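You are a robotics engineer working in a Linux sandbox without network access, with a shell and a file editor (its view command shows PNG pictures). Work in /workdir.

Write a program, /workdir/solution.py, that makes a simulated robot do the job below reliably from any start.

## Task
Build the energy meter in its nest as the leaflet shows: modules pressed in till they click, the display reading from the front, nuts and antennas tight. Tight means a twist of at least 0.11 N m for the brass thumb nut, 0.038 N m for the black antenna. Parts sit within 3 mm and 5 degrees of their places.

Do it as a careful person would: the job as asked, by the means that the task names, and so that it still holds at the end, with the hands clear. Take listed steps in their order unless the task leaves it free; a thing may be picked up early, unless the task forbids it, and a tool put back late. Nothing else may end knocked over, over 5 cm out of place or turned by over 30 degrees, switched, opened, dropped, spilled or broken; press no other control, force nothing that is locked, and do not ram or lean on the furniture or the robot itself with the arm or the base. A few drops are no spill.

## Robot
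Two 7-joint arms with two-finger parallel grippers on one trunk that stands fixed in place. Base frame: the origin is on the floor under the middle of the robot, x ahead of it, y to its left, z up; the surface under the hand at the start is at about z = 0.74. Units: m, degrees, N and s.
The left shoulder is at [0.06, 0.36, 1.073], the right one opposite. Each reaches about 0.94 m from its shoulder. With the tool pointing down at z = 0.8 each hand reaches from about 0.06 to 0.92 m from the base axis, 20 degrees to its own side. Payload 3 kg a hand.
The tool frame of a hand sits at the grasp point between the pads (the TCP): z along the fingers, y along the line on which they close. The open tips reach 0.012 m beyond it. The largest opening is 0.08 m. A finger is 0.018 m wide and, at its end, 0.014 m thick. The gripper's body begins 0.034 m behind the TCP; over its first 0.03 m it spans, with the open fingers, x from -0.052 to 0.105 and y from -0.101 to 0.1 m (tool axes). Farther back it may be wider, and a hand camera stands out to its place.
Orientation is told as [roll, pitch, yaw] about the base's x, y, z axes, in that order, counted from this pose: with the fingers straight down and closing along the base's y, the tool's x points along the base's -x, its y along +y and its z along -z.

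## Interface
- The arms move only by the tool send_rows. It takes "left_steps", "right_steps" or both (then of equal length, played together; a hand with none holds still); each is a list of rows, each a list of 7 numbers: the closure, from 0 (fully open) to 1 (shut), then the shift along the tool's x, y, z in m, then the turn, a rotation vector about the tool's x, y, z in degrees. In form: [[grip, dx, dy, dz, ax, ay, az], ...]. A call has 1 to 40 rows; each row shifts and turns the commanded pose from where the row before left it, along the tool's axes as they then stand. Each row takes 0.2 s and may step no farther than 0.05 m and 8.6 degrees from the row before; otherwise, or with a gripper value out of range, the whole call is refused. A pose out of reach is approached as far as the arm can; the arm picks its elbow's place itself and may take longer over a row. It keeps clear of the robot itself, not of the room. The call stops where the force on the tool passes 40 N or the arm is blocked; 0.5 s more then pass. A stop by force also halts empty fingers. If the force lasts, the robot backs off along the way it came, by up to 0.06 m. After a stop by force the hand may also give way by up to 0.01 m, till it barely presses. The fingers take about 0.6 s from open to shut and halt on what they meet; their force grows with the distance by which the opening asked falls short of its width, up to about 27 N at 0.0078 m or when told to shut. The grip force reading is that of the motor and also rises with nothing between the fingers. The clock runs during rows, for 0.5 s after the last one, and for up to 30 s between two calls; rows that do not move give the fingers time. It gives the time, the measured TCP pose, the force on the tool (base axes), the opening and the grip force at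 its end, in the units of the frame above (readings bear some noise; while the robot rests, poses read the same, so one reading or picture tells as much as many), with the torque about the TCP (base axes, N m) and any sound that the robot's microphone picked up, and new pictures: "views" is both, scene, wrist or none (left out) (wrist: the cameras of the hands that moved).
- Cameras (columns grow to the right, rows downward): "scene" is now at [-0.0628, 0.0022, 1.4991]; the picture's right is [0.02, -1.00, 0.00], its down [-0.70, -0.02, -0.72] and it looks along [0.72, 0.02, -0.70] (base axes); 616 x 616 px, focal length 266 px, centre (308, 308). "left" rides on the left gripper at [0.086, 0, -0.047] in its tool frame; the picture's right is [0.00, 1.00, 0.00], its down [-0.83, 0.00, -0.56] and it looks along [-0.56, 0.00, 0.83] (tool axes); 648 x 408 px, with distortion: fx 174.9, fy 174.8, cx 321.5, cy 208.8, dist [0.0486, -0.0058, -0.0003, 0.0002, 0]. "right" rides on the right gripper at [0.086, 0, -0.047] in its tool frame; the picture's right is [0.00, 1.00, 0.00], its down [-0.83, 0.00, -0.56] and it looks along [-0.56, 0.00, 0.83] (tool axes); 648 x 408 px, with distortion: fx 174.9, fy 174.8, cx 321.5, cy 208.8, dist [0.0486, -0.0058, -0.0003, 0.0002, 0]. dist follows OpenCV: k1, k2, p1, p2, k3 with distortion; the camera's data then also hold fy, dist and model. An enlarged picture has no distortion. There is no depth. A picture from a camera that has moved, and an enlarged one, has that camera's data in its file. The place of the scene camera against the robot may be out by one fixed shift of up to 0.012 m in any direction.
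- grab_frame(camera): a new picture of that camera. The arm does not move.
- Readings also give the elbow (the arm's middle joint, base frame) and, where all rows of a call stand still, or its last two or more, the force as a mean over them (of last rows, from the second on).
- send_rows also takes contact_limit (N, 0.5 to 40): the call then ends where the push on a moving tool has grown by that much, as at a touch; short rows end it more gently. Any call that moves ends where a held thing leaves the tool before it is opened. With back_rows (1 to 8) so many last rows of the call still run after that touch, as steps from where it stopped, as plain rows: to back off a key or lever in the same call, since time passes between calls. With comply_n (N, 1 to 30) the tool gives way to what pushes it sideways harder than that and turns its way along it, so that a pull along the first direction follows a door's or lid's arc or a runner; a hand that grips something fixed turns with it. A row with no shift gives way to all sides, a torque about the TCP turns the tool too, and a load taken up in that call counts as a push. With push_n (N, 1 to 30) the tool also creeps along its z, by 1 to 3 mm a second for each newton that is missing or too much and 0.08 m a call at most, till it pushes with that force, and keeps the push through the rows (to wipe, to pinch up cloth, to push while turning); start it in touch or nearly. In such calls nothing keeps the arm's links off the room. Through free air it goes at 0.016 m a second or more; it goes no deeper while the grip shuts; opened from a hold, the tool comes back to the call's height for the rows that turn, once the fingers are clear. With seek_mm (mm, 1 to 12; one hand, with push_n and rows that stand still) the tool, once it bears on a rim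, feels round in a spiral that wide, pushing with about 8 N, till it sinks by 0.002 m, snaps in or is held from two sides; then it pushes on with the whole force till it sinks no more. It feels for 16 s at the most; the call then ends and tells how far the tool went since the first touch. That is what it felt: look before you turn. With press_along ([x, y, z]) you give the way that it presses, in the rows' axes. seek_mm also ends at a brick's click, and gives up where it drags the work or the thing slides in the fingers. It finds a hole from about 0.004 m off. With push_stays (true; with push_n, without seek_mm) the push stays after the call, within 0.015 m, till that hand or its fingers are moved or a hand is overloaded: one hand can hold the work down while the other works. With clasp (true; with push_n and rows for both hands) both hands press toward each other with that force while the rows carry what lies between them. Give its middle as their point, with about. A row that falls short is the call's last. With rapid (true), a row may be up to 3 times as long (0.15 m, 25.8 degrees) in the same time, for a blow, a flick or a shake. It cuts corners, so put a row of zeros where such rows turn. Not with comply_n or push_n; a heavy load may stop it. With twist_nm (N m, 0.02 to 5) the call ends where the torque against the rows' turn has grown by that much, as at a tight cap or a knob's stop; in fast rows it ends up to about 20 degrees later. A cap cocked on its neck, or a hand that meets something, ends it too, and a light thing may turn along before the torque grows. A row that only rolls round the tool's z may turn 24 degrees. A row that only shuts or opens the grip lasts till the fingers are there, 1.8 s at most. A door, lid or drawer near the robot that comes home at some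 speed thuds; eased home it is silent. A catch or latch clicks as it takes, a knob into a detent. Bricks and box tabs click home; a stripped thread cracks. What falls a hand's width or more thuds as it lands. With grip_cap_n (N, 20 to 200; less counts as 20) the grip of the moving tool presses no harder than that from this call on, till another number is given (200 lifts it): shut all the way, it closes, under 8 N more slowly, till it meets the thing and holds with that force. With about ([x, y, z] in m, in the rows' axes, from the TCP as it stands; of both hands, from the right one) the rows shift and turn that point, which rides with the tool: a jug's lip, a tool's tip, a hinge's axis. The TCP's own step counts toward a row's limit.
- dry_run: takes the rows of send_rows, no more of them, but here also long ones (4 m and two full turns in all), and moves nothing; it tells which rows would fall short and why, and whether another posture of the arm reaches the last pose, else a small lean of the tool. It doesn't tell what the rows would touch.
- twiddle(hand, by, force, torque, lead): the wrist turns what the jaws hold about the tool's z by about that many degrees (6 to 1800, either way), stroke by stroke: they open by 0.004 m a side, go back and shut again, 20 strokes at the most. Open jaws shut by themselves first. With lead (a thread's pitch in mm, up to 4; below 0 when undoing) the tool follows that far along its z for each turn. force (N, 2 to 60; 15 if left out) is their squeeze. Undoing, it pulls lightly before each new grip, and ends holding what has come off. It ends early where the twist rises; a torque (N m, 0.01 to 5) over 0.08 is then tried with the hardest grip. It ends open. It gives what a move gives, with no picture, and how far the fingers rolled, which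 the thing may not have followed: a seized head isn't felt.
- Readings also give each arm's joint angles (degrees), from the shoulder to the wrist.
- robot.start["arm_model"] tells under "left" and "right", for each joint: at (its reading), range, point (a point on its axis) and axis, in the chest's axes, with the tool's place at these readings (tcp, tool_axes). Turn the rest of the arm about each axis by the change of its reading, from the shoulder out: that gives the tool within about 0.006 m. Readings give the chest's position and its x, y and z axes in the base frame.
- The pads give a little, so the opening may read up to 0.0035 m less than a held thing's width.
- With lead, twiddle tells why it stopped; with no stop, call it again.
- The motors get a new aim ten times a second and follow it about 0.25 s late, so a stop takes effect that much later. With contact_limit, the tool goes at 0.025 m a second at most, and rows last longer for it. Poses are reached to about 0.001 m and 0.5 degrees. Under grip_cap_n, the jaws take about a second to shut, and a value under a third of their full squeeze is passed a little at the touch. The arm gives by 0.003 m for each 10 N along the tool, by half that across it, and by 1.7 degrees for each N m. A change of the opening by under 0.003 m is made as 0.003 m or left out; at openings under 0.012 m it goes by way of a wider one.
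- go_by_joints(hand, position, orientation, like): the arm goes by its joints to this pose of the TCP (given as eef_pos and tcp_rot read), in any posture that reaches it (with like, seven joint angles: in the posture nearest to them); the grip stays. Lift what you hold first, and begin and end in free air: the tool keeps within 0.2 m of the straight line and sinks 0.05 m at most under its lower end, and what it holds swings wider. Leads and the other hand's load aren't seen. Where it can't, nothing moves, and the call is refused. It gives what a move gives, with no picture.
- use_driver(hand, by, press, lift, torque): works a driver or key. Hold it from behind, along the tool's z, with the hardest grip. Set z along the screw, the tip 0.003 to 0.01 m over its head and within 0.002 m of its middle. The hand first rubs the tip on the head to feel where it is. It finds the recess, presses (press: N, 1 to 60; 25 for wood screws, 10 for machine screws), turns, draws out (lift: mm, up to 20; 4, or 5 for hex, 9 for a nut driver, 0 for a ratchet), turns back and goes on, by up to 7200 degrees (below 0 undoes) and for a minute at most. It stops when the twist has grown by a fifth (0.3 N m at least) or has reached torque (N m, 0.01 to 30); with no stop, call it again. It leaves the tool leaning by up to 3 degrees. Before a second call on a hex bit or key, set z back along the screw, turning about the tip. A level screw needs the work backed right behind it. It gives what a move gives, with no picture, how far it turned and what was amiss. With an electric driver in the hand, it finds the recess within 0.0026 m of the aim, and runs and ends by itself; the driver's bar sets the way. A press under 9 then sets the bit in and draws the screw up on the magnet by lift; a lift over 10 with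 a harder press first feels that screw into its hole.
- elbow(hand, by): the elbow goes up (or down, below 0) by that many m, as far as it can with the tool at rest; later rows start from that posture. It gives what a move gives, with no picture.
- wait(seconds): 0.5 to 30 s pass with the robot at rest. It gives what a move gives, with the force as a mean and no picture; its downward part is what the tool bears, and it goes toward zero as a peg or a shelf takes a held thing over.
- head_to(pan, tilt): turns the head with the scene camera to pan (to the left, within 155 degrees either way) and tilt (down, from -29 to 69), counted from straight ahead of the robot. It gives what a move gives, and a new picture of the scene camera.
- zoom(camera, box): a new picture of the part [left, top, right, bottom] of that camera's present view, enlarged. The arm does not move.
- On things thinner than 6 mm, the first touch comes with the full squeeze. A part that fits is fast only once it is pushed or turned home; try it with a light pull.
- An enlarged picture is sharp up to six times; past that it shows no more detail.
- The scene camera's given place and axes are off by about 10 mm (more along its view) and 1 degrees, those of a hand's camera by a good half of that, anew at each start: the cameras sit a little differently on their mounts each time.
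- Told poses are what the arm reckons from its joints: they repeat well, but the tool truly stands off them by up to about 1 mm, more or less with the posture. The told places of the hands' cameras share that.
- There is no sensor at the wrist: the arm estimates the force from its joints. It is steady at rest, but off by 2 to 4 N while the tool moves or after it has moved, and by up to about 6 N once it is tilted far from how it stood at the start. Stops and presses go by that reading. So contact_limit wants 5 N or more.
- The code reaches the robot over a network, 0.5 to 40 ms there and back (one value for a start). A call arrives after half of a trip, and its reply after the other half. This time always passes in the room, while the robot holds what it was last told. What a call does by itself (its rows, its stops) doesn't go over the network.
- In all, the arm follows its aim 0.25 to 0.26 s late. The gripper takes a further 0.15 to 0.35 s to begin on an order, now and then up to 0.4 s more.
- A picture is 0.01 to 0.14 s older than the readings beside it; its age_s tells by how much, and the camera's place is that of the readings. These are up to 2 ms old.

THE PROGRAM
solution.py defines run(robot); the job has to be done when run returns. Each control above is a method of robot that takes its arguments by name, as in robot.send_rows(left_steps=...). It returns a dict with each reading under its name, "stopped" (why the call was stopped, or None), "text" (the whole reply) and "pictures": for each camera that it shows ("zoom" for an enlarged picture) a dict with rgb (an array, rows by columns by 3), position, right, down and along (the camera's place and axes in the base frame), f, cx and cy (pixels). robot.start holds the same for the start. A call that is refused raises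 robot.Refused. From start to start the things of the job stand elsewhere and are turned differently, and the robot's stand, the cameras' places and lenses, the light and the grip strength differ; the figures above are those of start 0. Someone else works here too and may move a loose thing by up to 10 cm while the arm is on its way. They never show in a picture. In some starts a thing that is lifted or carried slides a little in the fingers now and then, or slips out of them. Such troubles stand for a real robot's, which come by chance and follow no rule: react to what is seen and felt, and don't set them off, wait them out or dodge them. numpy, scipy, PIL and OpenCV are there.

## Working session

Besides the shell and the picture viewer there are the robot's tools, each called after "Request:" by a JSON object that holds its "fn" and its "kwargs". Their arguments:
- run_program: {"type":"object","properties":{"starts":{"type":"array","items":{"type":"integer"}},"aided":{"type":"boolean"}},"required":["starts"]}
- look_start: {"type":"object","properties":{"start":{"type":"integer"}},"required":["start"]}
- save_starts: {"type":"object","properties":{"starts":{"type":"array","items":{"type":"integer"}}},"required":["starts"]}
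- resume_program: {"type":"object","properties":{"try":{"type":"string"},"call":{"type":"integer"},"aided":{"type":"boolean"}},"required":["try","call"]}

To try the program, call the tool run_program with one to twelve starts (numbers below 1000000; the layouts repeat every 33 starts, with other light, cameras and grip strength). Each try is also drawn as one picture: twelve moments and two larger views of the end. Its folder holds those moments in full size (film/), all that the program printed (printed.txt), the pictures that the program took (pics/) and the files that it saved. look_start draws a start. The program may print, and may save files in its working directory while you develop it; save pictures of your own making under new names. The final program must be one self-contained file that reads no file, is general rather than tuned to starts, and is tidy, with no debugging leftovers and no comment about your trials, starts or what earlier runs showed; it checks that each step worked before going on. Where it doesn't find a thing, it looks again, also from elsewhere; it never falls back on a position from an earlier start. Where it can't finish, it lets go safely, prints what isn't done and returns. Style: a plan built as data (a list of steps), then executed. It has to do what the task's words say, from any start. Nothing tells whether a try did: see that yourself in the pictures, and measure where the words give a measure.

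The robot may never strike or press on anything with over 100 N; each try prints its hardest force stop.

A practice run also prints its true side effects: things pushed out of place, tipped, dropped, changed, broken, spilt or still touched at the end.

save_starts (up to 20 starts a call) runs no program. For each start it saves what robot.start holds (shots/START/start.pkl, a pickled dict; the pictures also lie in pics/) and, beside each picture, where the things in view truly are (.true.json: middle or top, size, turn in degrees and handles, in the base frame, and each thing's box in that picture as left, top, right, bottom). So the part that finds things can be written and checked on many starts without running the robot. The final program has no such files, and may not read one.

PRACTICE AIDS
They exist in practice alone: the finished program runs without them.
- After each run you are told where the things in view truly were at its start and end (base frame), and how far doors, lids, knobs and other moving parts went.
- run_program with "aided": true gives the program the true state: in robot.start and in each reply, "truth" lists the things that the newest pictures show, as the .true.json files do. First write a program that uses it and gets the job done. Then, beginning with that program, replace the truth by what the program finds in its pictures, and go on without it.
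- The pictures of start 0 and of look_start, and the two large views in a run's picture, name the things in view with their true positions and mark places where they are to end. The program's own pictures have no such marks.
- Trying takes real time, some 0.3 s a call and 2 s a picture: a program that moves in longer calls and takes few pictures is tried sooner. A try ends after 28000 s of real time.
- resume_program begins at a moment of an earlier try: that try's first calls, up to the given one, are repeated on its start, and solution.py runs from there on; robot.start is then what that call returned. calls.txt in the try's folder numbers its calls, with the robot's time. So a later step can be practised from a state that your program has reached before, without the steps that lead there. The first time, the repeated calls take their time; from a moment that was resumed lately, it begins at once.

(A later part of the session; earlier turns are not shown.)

```bash
cd /workdir/dev; ls; wc -l src/*.py
```

```text
ba.py
ba0.pkl
ba2.py
ba_tmp.pkl
base0.py
build.sh
calls.py
d_all.py
d_cal.py
d_collect.py
d_el.py
d_exp.py
d_first.py
d_reach.py
d_res.py
dv.py
ed.py
ef.py
fq.pkl
geo.py
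jn.py
lay.py
lg
lib.py
m1.py
m2.py
m3.py
m4.py
m5.py
m6.py
m7.py
m8.py
mont.py
ov.py
p
rec.py
res.sh
src
t_bias.py
t_close.py
t_col.py
t_loc.py
t_mark.py
t_mk.py
t_plan.py
t_ref.py
t_survey.py
t_sz.py
t_sz2.py
  100 src/10_frames.py
   41 src/15_solids.py
  242 src/20_pictures.py
  245 src/30_arm.py
  171 src/40_parts.py
   58 src/45_bench.py
  207 src/50_finding.py
  160 src/60_planning.py
  243 src/70_workplace.py
  297 src/80_job.py
 1764 total
```

```bash
cd /workdir/dev; cat src/80_job.py
```

```text
# ---------------------------------------------------------------- the job

@dataclass
class Step:
    """What is done with a part: its place in the nest's frame, how far above that it first meets the meter, and its thread."""
    action: str
    kind: Kind = None
    at: tuple = None
    entry: float = 0.0
    torque: float = 0.0
    lead: float = 0.0

    def __str__(self):
        return f"{self.action.replace('_', ' ')} {self.kind.name if self.kind else ''}".strip()


PLAN = [
    Step("take_bearings"),
    Step("survey"),
    Step("set_aside", ANTENNA),
    Step("lay", POWER, (0, 0, 6.4), 52.2),
    Step("press", SUPPLY, (-54, 0, 14.4), 4.5),
    *(Step("press", TRANSFORMER, (x, 0, 15.9), 4.5) for x in (-22, 2, 26)),
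    *(Step("lay", SPACER, (*stud, 18.4), 50.6) for stud in STUDS),
    Step("lay", LOGIC, (0, 0, 32), 26.6),
    Step("press", DISPLAY, (-48, 0, 38.5), 4.5),
    Step("press", RADIO, (22, 0, 38.2), 4.5),
    Step("lay", COVER, (-15, 0, 50), 25),
    *(Step("screw", NUT, (*stud, 56.5), 7, 0.11, 0.8) for stud in STUDS),
    *(Step("screw", ANTENNA, (*post, 73), 6.5, 0.038, 0.7) for post in POSTS),
]
HOVER = 40.0
TRIES = 7


class Job(Workplace):
    """Carries out the steps of the plan."""

    def stages(self, part, rows=(-205, -265)):
        """Free places at the front of the table, those that are near and have room round them first."""
        places = apply(self.bench, spots(rows, np.arange(-240, 301, 60), 0))
        others = np.concatenate([other.solid for other in self.loose if other is not part] + [self.nest @ NEST.solid])
        room = [clearance(np.array([[shift(*place) @ box(half, half, (2, 40))] for place in places]), others)
                for half in (part.kind.radius + 25, 75, 105)]
        cost = np.linalg.norm(places - part.pose[:3, 3], axis=1) - 4 * (np.maximum(room[1], 0) + np.maximum(room[2], 0))
        return [places[i] for i in np.argsort(cost) if room[0][i] > 0]

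    def choose(self, kind):
        """The loose part of a kind that stands most in the way."""
        if self.missing(kind):
            self.search(kind)
        parts = [part for part in self.loose if part.kind is kind]
        if not parts:
            raise Trouble(f"no {kind.name} is to be seen")
        return min(parts, key=lambda part: np.linalg.norm(part.pose[:3, 3] - self.nest[:3, 3]))

    def fetch(self, part, target, fitting):
        """Take a part so that it can be put at the target, if need be by setting it down and taking it anew."""
        for _ in range(9):
            self.inspect(part)
            stages, obstacles = self.stages(part)[:4], self.obstacles(part)
            move = plan_move(self.arms, part.kind, part.pose, target, fitting, stages, obstacles)
            if move.cost == np.inf:
                move = plan_rough_move(self.arms, part.kind, part.pose, stages[:2], obstacles)
            if self.reach_for(part, move):
                self.take(part, move)
                if move.last:
                    return
                self.set_down(move.goal)
        raise Trouble(f"the {part.kind.name} does not come to lie right")

    def reach_for(self, part, move):
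        """Bring the open fingers over a part; whether it lies the way round that the move was planned for."""
        arm, guise = move.arm, part.belief.argmax()
        arm.opening = min(move.width + 2 * ROOM, FULL_GAP)
        self.travel(arm, raised(part.pose @ move.grasp, HOVER))
        arm.settle()
        self.look_again(arm, part)
        return part.belief.argmax() == guise

    def take(self, part, move):
        arm, tool = move.arm, part.pose @ move.grasp
        arm.go(raised(tool, HOVER - 3))
        if arm.feel(tool, 9):
            raise Trouble(f"the fingers met something on the way to the {part.kind.name}")
        arm.settle()
        move.grasp = inv(part.pose) @ arm.pose
        arm.grip(0, rows=3)
        self.held, self.move = part, move
        if not self.holds():
            raise Trouble(f"the fingers missed the {part.kind.name}")
        arm.go(raised(arm.aim, 25), step=10)
        if not move.rough and not -4 < arm.gap - move.width < 1.5:
            move.rough = True
            raise Trouble(f"the {part.kind.name} sits askew in the fingers")

    def holds(self):
        return self.move.arm.gap > 3

    def check_hold(self):
        """Find how the held part sits in the fingers; the picture that shows it."""
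        arm, part = self.move.arm, self.held
        if not self.holds():
            raise Trouble(f"the {part.kind.name} has slipped from the fingers")
        view = self.picture(arm, corners(arm.pose @ inv(self.move.grasp) @ box(*(np.abs(part.kind.hull).max(0) + 7))))
        fit = held_pose(part.look, view, view.tool @ inv(self.move.grasp))
        if fit.share < 0.25:
            self.move.rough = True
            raise Trouble(f"the {part.kind.name} sits askew in the fingers")
        self.move.grasp = inv(fit.pose) @ view.tool
        return view

    def release(self):
        arm, part = self.move.arm, self.held
        part.pose = arm.pose @ inv(self.move.grasp)
        self.held = None
        arm.grip(min(max(self.move.width, arm.gap) + 2 * ROOM, FULL_GAP), rows=3)
        arm.go(raised(arm.aim, 25), step=10)

    def set_down(self, goal):
        move = self.move
        self.travel(move.arm, raised(goal @ move.grasp, 20))
        move.arm.settle()
        if not move.rough:
            self.check_hold()
        move.arm.feel(raised(goal @ move.grasp, -3 if move.rough else -0.8), 6, step=2)
        if not self.holds():
            raise Trouble(f"the {self.held.kind.name} has slipped from the fingers")
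        self.release()

    def put_back(self):
        """Lay the held part on a stage, the way up that it lay when it was taken."""
        part, move = self.held, self.move
        goals = np.array([resting(part.kind, spin @ squared(part.kind, part.pose), floor) @ inv(squared(part.kind, part.pose)) @ part.pose
                          for floor in self.stages(part) for spin in SPINS[::2]])
        costs = hand_costs([move.arm], goals @ move.grasp, np.full(len(goals), move.width + 2 * ROOM), self.obstacles())[0]
        self.set_down(goals[np.argmin(costs + np.arange(len(goals)) / 120)])

    def set_aside(self, step):
        """Stand the antennas well away from everything else, for near the nest they block the hands."""
        while np.linalg.norm((part := self.choose(step.kind)).pose[:3, 3] - self.nest[:3, 3]) < 190:
            others = np.array([other.pose[:3, 3] for other in self.loose if other is not part] + [apply(self.bench, (-200, -180, 0))])
            places = [place for place in self.stages(part, (-245, -295))
                      if min(arm.strain(tool_pose(place + 70 * UP)[None])[0] for arm in self.arms) < 0.3]
            place = max(places, key=lambda place: np.linalg.norm(others - place, axis=1).min())
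            self.fetch(part, resting(step.kind, np.eye(4), place), False)
            self.set_down(self.move.goal)

    def approaches(self, step):
        """Fetch a part and, a few times over, hold it just above its place; each time, the tool's pose at which it is home."""
        base = Part(NEST, self.nest)
        if step.action == "press" or step.kind is ANTENNA:
            base = [part for part in self.fitted if part.kind in (POWER, LOGIC)][-1]
        target = base.pose @ shift(0, 0, -(inv(self.nest) @ base.pose)[2, 3]) @ shift(*step.at)
        self.fetch(self.choose(step.kind), target, True)
        for _ in range(3):
            home = self.align(step, base)
            yield home
            self.move.arm.go(raised(home, step.entry + 5), step=10)
        raise Trouble(f"the {step.kind.name} does not go into its place")

    def align(self, step, base):
        """Bring the held part over its place on the base, by pictures of both; the tool's pose at which it is home."""
        move, arm, pose, views = self.move, self.move.arm, base.pose, []
        place, whole = inv(base.pose) @ move.goal, box(97, 34, (0, 57 * (base.kind is NEST)))

        def noted(view):
            view.screen = np.concatenate([view.screen, view.tool @ inv(move.grasp) @ step.kind.solid])
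            return view

        if step.kind.flat:
            self.travel(arm, shift(*self.bench[:3, :3] @ (-110, 0, step.entry + 20)) @ move.goal @ move.grasp)
            arm.settle()
            self.check_hold()
            views.append(noted(self.picture(arm, corners(pose @ whole))))
        for _ in range(3):
            self.travel(arm, raised(pose @ place @ move.grasp, step.entry + 6))
            arm.settle()
            seen = [noted(self.check_hold())] + (views or [noted(self.picture(arm, corners(pose @ whole)))])
            pose = fit_pose(seen, seen_edges(base.kind.edges), base.pose, [1.5, 1.5, 1, 0.1, 0.1, 0.5], (2.5, 1.5, 1, 0.6, 0.4)).pose
            home = pose @ place @ move.grasp
            if angle(home[:3, 2], -UP) > 4 or step.kind.round and np.linalg.norm((home - pose @ place)[:2, 3]) > 2:
                raise Trouble(f"the {step.kind.name} has turned in the fingers")
            if apart(arm.pose, raised(home, step.entry + 6))[0] < 3:
                break
        arm.go(raised(home, step.entry + 4))
        arm.settle()
        return home

    def count_in(self, part):
        """Count a part as fitted if the hand's camera shows it in its place."""
        arm = self.move.arm
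        arm.settle()
        fit = refine(part.look, self.close_up(arm, part), part.pose)
        if fit.share < 0.2 * part.kind.clear:
            raise Trouble(f"the {part.kind.name} is not seen in its place")
        self.loose.remove(part)
        self.fitted.append(part)

    def lay(self, step):
        """Lower a part over the studs till it rests on what is under it."""
        for attempt, home in enumerate(self.approaches(step)):
            arm, part = self.move.arm, self.held
            stuck = arm.feel(raised(home, step.entry - 5), 10, step=1.5) or arm.feel(raised(home, -1), 10)
            if stuck and attempt and self.holds() and arm.pose[2, 3] - home[2, 3] > 2.5:
                arm.push(10, seek_mm=3)
            arm.settle()
            if not self.holds():
                raise Trouble(f"the {step.kind.name} has slipped from the fingers")
            if arm.pose[2, 3] - home[2, 3] < 2.5:
                self.release()
                return self.count_in(part)

    def press(self, step):
        """Press a module into its socket till it clicks: in the fingers, and failing that with their tips."""
        for home in self.approaches(step):
            arm, part = self.move.arm, self.held
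            arm.clicked = False
            arm.feel(home, 7, step=1)
            arm.push(28, seek_mm=3)
            if arm.clicked or arm.pose[2, 3] - home[2, 3] < 2:
                self.release()
                if not arm.clicked:
                    self.press_top(arm, part)
                return self.count_in(part)

    def press_top(self, arm, part):
        top = raised(part.pose, part.kind.hull[:, 2].max() + TIP)[:3, 3]
        touching = tool_pose(top, tool_angles(arm.aim)[0])
        arm.opening = 2
        arm.go(raised(touching, 8), step=4)
        arm.feel(raised(touching, -3), 7, step=1.5)
        arm.push(32)
        arm.go(raised(arm.aim, 25), step=10)
        if not arm.clicked:
            raise Trouble(f"the {part.kind.name} does not click")

    def screw(self, step):
        """Set a nut or an antenna on its thread and turn it till it is tight."""
        home = next(self.approaches(step))
        arm, part = self.move.arm, self.held
        arm.feel(home, 5, step=1)
        arm.push(8, seek_mm=2)
        if not self.holds():
            raise Trouble(f"the {step.kind.name} has slipped from the fingers")
        start, rolled, self.held = arm.pose[:3, 3], 0, None
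        part.pose = home @ inv(self.move.grasp)
        for _ in range(7):
            turned, tight = arm.twist(900, 1.4 * step.torque, step.lead)
            rolled += turned
            if tight and turned < 100:
                arm.go(raised(arm.aim, 25), step=10)
                return self.count_in(part)
            height = max(start[2] - step.lead * rolled / 360, home[2, 3])
            arm.go(tool_pose((*arm.aim[:2, 3], height), tool_angles(arm.aim)[0]))
        raise Trouble(f"the {step.kind.name} does not get tight")

    def recover(self):
        """Lift the hands clear, and lay down what is still held."""
        for arm in self.arms:
            if not arm.parked:
                arm.settle()
                if self.held and arm is self.move.arm and not self.holds():
                    self.lose(self.held, arm.pose[:3, 3])
                arm.go(raised(arm.aim, np.clip(TABLE_HEIGHT + 120 - arm.aim[2, 3], 5, 60)), step=15)
        if self.held:
            self.put_back()

    def carry_out(self, step):
        """Do a step, and after trouble try it again; whether it got done."""
        self.doubts, action = 0, getattr(self, step.action)
        for attempt in range(TRIES):
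            try:
                if attempt:
                    self.recover()
                action(*[step] * bool(step.kind))
                return True
            except Exception as trouble:
                print(f"{step}: {trouble}")
        return False

    def withdraw(self):
        """Leave the work with empty hands."""
        for attempt in range(3):
            try:
                if attempt or self.held:
                    self.recover()
                return self.park()
            except Exception as trouble:
                print(f"withdraw: {trouble}")


def run(robot):
    job = Job(robot)
    undone = list(itertools.dropwhile(job.carry_out, PLAN))
    job.withdraw()
    print("Not done: " + ", ".join(map(str, undone)) if undone else "The meter is built.")
```

```bash
cd /workdir/dev; cat src/00* 2>/dev/null; cat src/10_frames.py src/15_solids.py src/30_arm.py
```

```text
import itertools
from dataclasses import dataclass, field, replace
from functools import cache, cached_property

import cv2
import numpy as np
from scipy import ndimage
from scipy.spatial.transform import Rotation


class Trouble(Exception):
    """A step did not go as planned; it may be tried again."""


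# ---------------------------------------------------------------- frames

def shift(x=0.0, y=0.0, z=0.0):
    pose = np.eye(4)
    pose[:3, 3] = x, y, z
    return pose


def spin(vector):
    """The turn about a rotation vector given in degrees."""
    pose = np.eye(4)
    pose[:3, :3] = cv2.Rodrigues(np.radians(np.asarray(vector, float)))[0]
    return pose


def turn(axis, degrees):
    return spin(np.eye(3)["xyz".index(axis)] * degrees)


def inv(pose):
    out = np.eye(4)
    out[:3, :3] = pose[:3, :3].T
    out[:3, 3] = -pose[:3, :3].T @ pose[:3, 3]
    return out


def apply(pose, points):
    return np.asarray(points, float) @ pose[:3, :3].T + pose[:3, 3]


def spots(x, y, z):
    """The points with all combinations of these coordinates."""
    return np.array(list(itertools.product(*(np.atleast_1d(v) for v in (x, y, z)))), float)


def raised(pose, height):
    return shift(0, 0, height) @ pose


def unit(vector):
    return vector / (np.linalg.norm(vector, axis=-1, keepdims=True) + 1e-12)


def wrap(degrees, period=360.0):
    return (degrees + period / 2) % period - period / 2


def rotvec(pose):
    return np.degrees(Rotation.from_matrix(pose[:3, :3]).as_rotvec())


def apart(a, b):
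    """Distance and angle between two poses."""
    return np.linalg.norm(a[:3, 3] - b[:3, 3]), np.linalg.norm(rotvec(inv(a) @ b))


def angle(u, v):
    return np.degrees(np.arccos(np.clip(unit(np.asarray(u, float)) @ unit(np.asarray(v, float)), -1, 1)))


def heading(pose):
    return np.degrees(np.arctan2(pose[1, 0], pose[0, 0]))


def nudged(pose, x, axes=np.eye(4)):
    """The pose shifted by x[:3] and turned about its origin by x[3:], both along the given axes."""
    out = spin(axes[:3, :3] @ x[3:6]) @ pose
    out[:3, 3] = pose[:3, 3] + axes[:3, :3] @ x[:3]
    return out


UP = np.array([0.0, 0.0, 1.0])
DOWN = np.diag([-1.0, 1.0, -1.0, 1.0])


def tool_pose(at, yaw=0.0, pitch=0.0, roll=0.0):
    """A pose of the tool; a positive pitch lifts its camera side."""
    return shift(*at) @ turn("z", yaw) @ DOWN @ turn("y", pitch) @ turn("x", roll)


def tool_angles(pose):
    """Yaw, pitch and roll as tool_pose takes them."""
    yaw, pitch, roll = Rotation.from_matrix(DOWN[:3, :3] @ pose[:3, :3]).as_euler("ZYX", degrees=True)
    return np.array([-yaw, pitch, roll])


# ---------------------------------------------------------------- solids
# A box is a 4 x 4 matrix that maps the cube from -1 to 1 onto it; a solid is an array of boxes.

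FAR = 30.0


def box(x, y, z):
    """A box from its three ranges; a single number stands for as much to either side."""
    low, high = np.array([r if np.ndim(r) else (-r, r) for r in (x, y, z)], float).T
    return shift(*(low + high) / 2) @ np.diag([*(high - low) / 2, 1])


def corners(solid):
    cube = np.array(list(itertools.product((-1, 1), (-1, 1), (-1, 1), (1,))))
    return (np.reshape(solid, (-1, 4, 4)) @ cube.T).transpose(0, 2, 1).reshape(-1, 4)[:, :3]


def clearance(solids, obstacles):
    """For each of the solids, how far it stays from the obstacles at least; zero or less where they meet."""
    reach, extent = np.abs(solids[..., :3, :3]).sum(-1), np.abs(obstacles[:, :3, :3]).sum(-1)
    loose = (np.abs(solids[:, :, None, :3, 3] - obstacles[:, :3, 3]) - reach[:, :, None] - extent).max(-1)
    i, j, k = np.nonzero(loose < FAR)
    a, b = solids[i, j, :3], obstacles[k, :3]
    u, v = unit(a[..., :3].transpose(0, 2, 1)), unit(b[..., :3].transpose(0, 2, 1))
    axes = np.concatenate([u, v, unit(np.cross(u[:, :, None], v[:, None]).reshape(-1, 9, 3))], 1)
    gaps = np.abs(axes @ (a - b)[..., 3:])[..., 0] - np.abs(axes @ a[..., :3]).sum(-1) - np.abs(axes @ b[..., :3]).sum(-1)
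    out = np.full(len(solids), FAR)
    np.minimum.at(out, i, gaps.max(1, initial=-FAR))
    return out


def hidden(points, eye, solid):
    """Which of the points the solid hides from the eye."""
    into = np.linalg.inv(solid)[:, :3]
    start = (into @ np.r_[eye, 1])[:, :, None]
    way = into[..., :3] @ (points - eye).T + 1e-9
    a, b = (-1 - start) / way, (1 - start) / way
    enter, leave = np.minimum(a, b).max(1), np.maximum(a, b).min(1)
    return ((enter < leave) & (enter < 1 - 1 / np.linalg.norm(points - eye, axis=1)) & (leave > 0)).any(0)


# ---------------------------------------------------------------- the robot

FULL_GAP = 80.0
TIP, PAD_TOP, PAD_HALF = 12.0, -5.4, 8.7
CAMERA_AXES = np.array([[0, -0.8267, -0.5626], [1, 0, 0], [0, -0.5626, 0.8267]])
CAMERA_AT = np.array([86.0, 0.0, -47.0])

# The hand without its fingers: body, rear box, camera, camera bracket, wrist.
HAND = np.array([box(21, 102, (-56, -33.5)), box(31, 104, (-105, -56)), box((-53, -28), 20, (-110, -45.5)),
                 shift(89, 0, -68) @ turn("y", -32) @ box(12.7, 14, 12.7), box((20, 95), 15, (-105, -72)),
                 box(52, 52, (-260, -100))])

# The finger on the tool's +y side, with y counted from its pad: its solid, and the edges that the hand's camera sees.
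FINGER = np.array([box(PAD_HALF, (0, 14.4), (PAD_TOP, TIP)), shift(0, 16, -13) @ turn("x", 30) @ box(10.3, 3.8, 8.5),
                   box(10.5, (16, 26), (-35, -20))])
FINGER_EDGES = np.array([
    [(-8.59, 8.2, -5.52), (-8.54, 0.3, -5.33)], [(-8.5, 8.1, -5.7), (8.5, 8.09, -5.67)],
    [(8.67, 9.5, -5.2), (8.69, 9.55, 9.0)], [(7.19, 9.9, 11.29), (7.08, 1.0, 11.16)],
    [(8.7, 14.49, -5.3), (8.44, 14.48, 8.4)], [(8.72, 15.69, -5.4), (10.08, 24.04, -20.05)],
    [(-9.12, 8.04, -5.64), (-10.33, 16.45, -20.21)],
])


def fingers(gap):
    return np.concatenate([turn("z", a) @ shift(0, gap / 2, 0) @ FINGER for a in (0, 180)])


def finger_edges(gap):
    return np.vstack([line(*(ends + [0, gap / 2, 0]) * [1, side, 1], 14) for ends in FINGER_EDGES for side in (1, -1)])


def camera_pose(picture):
    """The camera's pose as the robot tells it."""
    pose = shift(*np.asarray(picture["position"]) * 1000)
    u, _, vt = np.linalg.svd(np.array([picture[k] for k in ("right", "down", "along")], float).T)
    pose[:3, :3] = u @ vt
    return pose


class Camera:
    """A camera that takes enlarged pictures, with its mounting error and its colour cast taken out."""

    def __init__(self, robot, name):
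        self.robot, self.name = robot, name
        self.lens = robot.start["pictures"][name]
        self.size = np.array(self.lens["rgb"].shape[1::-1])
        self.error = np.eye(4)
        self.gain = np.full(3, 1 / 255, np.float32)

    def frame(self, told, points):
        """The corners of the part of the whole picture that shows the points, from that told pose."""
        q = apply(inv(told @ self.error), points)
        flat = q[:, :2] / np.maximum(q[:, 2:], 5.0)
        k1, k2 = self.lens.get("dist", (0, 0))[:2]
        r2 = np.minimum((flat ** 2).sum(1, keepdims=True), 5.0)
        pixels = flat * (1 + k1 * r2 + k2 * r2 ** 2) * self.lens["f"] + [self.lens["cx"], self.lens["cy"]]
        return pixels.min(0), pixels.max(0)

    def zoom(self, low, high):
        """The told pose of the camera, and a picture of that part of its view."""
        least = self.size / 13
        half, middle = np.maximum((high - low) / 2, least), np.clip((low + high) / 2, least, self.size - least)
        part = np.r_[np.maximum(middle - half, 0), np.minimum(middle + half, self.size)]
        picture = self.robot.zoom(camera=self.name, box=np.round(part, 1).tolist())["pictures"]["zoom"]
        told = camera_pose(picture)
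        centre = np.array([picture["cx"], picture["cy"]]) - 0.5
        return told, View(picture["rgb"].astype(np.float32) * self.gain, told @ self.error, picture["f"], centre)

    def balance(self, view, points, true_colour):
        """Set the colours right by points that mostly show a known colour."""
        self.gain = self.gain * np.float32(true_colour / np.median(sample(view.rgb, view.pixels(points[view.shows(points)])), axis=0))


class Arm:
    """One arm: its motions, its gripper and its camera."""

    def __init__(self, robot, name):
        self.robot, self.name = robot, name
        self.side = 1 if name == "left" else -1
        chest = np.array(robot.start["chest position"]) * 1000
        self.shoulder = chest + np.array(robot.start["arm_model"][name]["point"][0]) * 1000
        self.park = tool_pose((400, self.side * 455, 1000))
        self.camera = Camera(robot, name)
        self.offsets = []
        self.opening, self.clicked = FULL_GAP, False
        self.read(robot.start)
        self.aim = self.pose.copy()

    def read(self, reply):
        self.reply = reply
        self.pose = shift(*np.array(reply[self.name + "_eef_pos"]) * 1000)
        self.pose[:3, :3] = Rotation.from_euler("xyz", reply[self.name + "_tcp_rot"], degrees=True).as_matrix() @ DOWN[:3, :3]
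        self.gap = reply[self.name + "_finger_gap"] * 1000
        self.force = np.array(reply[self.name + "_contact_force"])
        self.clicked |= "snap" in str(reply.get("heard"))
        return reply

    @property
    def parked(self):
        return apart(self.aim, self.park)[0] < 20

    def strain(self, poses):
        """How near each pose of the tool is to the limits of the arm with its elbow up: 0 at ease, over 1 out of reach."""
        def dot(a, b):
            return (a * b).sum(-1, keepdims=True)

        z = poses[:, :3, 2]
        flange = poses[:, :3, 3] - 207 * z - self.shoulder
        forearm = unit(unit(flange * [1, 1, 0]) - 0.45 * UP)
        for _ in range(5):
            out = unit(forearm - z * dot(forearm, z))
            wrist = flange - 88 * out
            span = np.clip(np.sqrt(dot(wrist, wrist)), 100, 719)
            dip = np.arccos((span ** 2 + 392.8 ** 2 - 326.6 ** 2) / (2 * span * 392.8)) + np.radians(12.1)
            across = unit(np.cross(UP, wrist))
            forearm = unit(wrist) * np.cos(dip) + np.cross(across, unit(wrist)) * np.sin(dip)
        bend, twist = np.degrees(np.arccos(np.clip([dot(forearm, z), dot(np.cross(out, z), across)], -1, 1)))
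        roll = self.side * np.degrees(np.arctan2(dot(out, poses[:, :3, 1]), -dot(out, poses[:, :3, 0])))
        crowding = np.linalg.norm(poses[:, :2, 3] - self.park[:2, 3] * [1, -1], axis=1, keepdims=True)
        limits = [(400 - crowding) / 150, (span - 670) / 38, (360 - span) / 90, (32 - bend) / 20, (twist - 70) / 45,
                  (45 - np.abs(wrap(roll + 135))) / 22]
        return np.maximum(np.max(limits, axis=0)[:, 0], 0)

    def unwound(self, pose):
        """The tool's angles, the yaw counted so that turning between two of them keeps within the wrist's range."""
        angles = tool_angles(pose)
        out = pose[:3, 3] - self.shoulder
        middle = np.degrees(np.arctan2(out[1], out[0])) - 45 * self.side
        angles[0] = middle + wrap(angles[0] - middle)
        return angles

    def between(self, a, b, step):
        """Poses from a to b that speed up and slow down, step apart at the most."""
        first, last = (np.r_[pose[:3, 3], self.unwound(pose)] for pose in (a, b))
        rows = max(np.linalg.norm((last - first)[:3]) / step, np.abs(last - first)[3:].sum() / 8.0)
        if rows <= 1:
            return [b]
        index = np.arange(int(np.ceil(rows)) + 2)
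        speed = np.minimum((np.minimum(index, index[::-1]) + 0.5) / 2, 1.0)
        return [tool_pose(x[:3], *x[3:]) for x in first + np.outer(np.cumsum(speed) / speed.sum(), last - first)]

    def play(self, poses, **options):
        """Send the poses as rows; the reply tells why they stopped, if they did."""
        closure = float(np.clip(1 - self.opening / FULL_GAP, 0, 1))
        for first in range(0, len(poses), 40):
            rows = []
            for pose in poses[first:first + 40]:
                step = inv(self.aim) @ pose
                rows.append([closure, *np.round(step[:3, 3] / 1000, 6).tolist(), *np.round(rotvec(step), 4).tolist()])
                self.aim = pose
            self.read(self.robot.send_rows(**{self.name + "_steps": rows}, **options))
            if self.reply["stopped"]:
                break
        distance, turned = apart(self.aim, self.pose)
        if self.reply["stopped"] or "push_n" in options or "comply_n" in options or distance > 4 or turned > 2:
            self.aim = self.pose.copy()
        return self.reply

    def go(self, *goals, step=45.0):
        """Move through free air by way of the goals."""
        for way in (goals, goals[-1:]):
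            if self.play([pose for a, b in zip((self.aim, *way), way) for pose in self.between(a, b, step)])["stopped"]:
                raise Trouble(f"the {self.name} arm was stopped: {self.reply['stopped']}")
            distance, turned = apart(self.pose, goals[-1])
            if distance < 4 and turned < 2:
                return
            if distance > 20:
                break
        raise Trouble(f"the {self.name} arm fell short")

    def straighten(self):
        """Bring the elbow back up; over many moves it wanders aside, toward the wall or into the head's view."""
        def swung():
            return abs(self.reply[self.name + "_joint angles"][2])

        if swung() > 20:
            self.read(self.robot.elbow(hand=self.name, by=0.3))
        if swung() > 45 and self.parked:
            self.read(self.robot.go_by_joints(hand=self.name, position=(self.park[:3, 3] / 1000).tolist(), orientation=[0, 0, 0],
                                              like=[-15 * self.side, -30, 0, 158, 0, 52, -15 * self.side]))
            self.aim = self.park.copy()

    def feel(self, goal, limit, step=4.0):
        """Move slowly till the goal is reached or the push grows by limit newtons; whether something was touched."""
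        return bool(self.play(self.between(self.aim, goal, step), contact_limit=limit)["stopped"])

    def push(self, force, **options):
        """Push along the tool with that many newtons, then draw back till the push is gone."""
        self.play([self.aim] * (3 if options else 15), push_n=force, **options)
        for _ in range(3):
            if self.force[2] > 5:
                back = 0.5 * self.force[2]
                self.play([raised(self.aim, share * back) for share in (0.3, 0.7, 1, 1)])
                self.settle()
        self.aim = self.pose.copy()

    def twist(self, degrees, torque, lead):
        """Turn what is between the fingers, stroke by stroke; how far they rolled, and whether the torque was reached."""
        reply = self.read(self.robot.twiddle(hand=self.name, by=degrees, force=15, torque=torque, lead=lead))
        self.aim, self.opening = self.pose.copy(), self.gap
        return reply.get("fingers rolled", 0), "torque" in str(reply["stopped"])

    def settle(self):
        """Rest a moment, and bring the reckoning of the commanded pose closer to the measured one."""
        self.read(self.robot.wait(seconds=0.5))
        miss = np.r_[self.pose[:3, 3] - self.aim[:3, 3], rotvec(self.pose @ inv(self.aim))]
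        self.aim = nudged(self.aim, 0.4 * miss)

    def grip(self, opening, rows=1, **options):
        self.opening = opening
        return self.play([self.aim] * rows, **options)

    def mount(self):
        """The pose of the camera in the tool's frame, as the robot tells it."""
        pose = shift(*(np.mean(self.offsets, axis=0) if self.offsets else CAMERA_AT))
        pose[:3, :3] = CAMERA_AXES
        return pose

    def look(self, points):
        """An enlarged picture of the points, from where the arm rests."""
        told, view = self.camera.zoom(*self.camera.frame(self.pose @ self.mount(), points))
        self.offsets.append(apply(inv(self.pose), told[:3, 3]))
        view.tool = told @ inv(self.mount())
        view.screen = view.tool @ fingers(self.gap)
        return view

    def calibrate(self):
        """Find how the camera sits on its mount, from the edges of the fingers at two openings."""
        views, edges = [], []
        for opening in (FULL_GAP, 24.0):
            self.grip(opening, rows=5)
            self.settle()
            view = self.look(corners(self.pose @ box(20, opening / 2 + 26, (-25, 19))))
            views.append(View(view.rgb, np.eye(4), view.f, view.centre))
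            edges.append(finger_edges((opening + self.gap) / 2))
        edges = {id(view): placed(inv(self.mount()), some) for view, some in zip(views, edges)}
        shifts = np.array(list(itertools.product(np.arange(-15, 15.1, 1.5), repeat=3)))
        support = sum(edge_support(view, edges[id(view)][::3] + np.c_[shifts, 0 * shifts][:, None]) for view in views)
        fit = fit_pose(views, lambda view, _: edges[id(view)], np.eye(4), [10, 10, 10, 1, 1, 1], (2, 1.5, 1, 0.6, 0.4, 0.3),
                       start=shift(*shifts[support.argmax()]))
        if fit.share < 0.55:
            raise Trouble(f"the {self.name} camera does not see the fingers")
        self.camera.error = inv(fit.pose)
```

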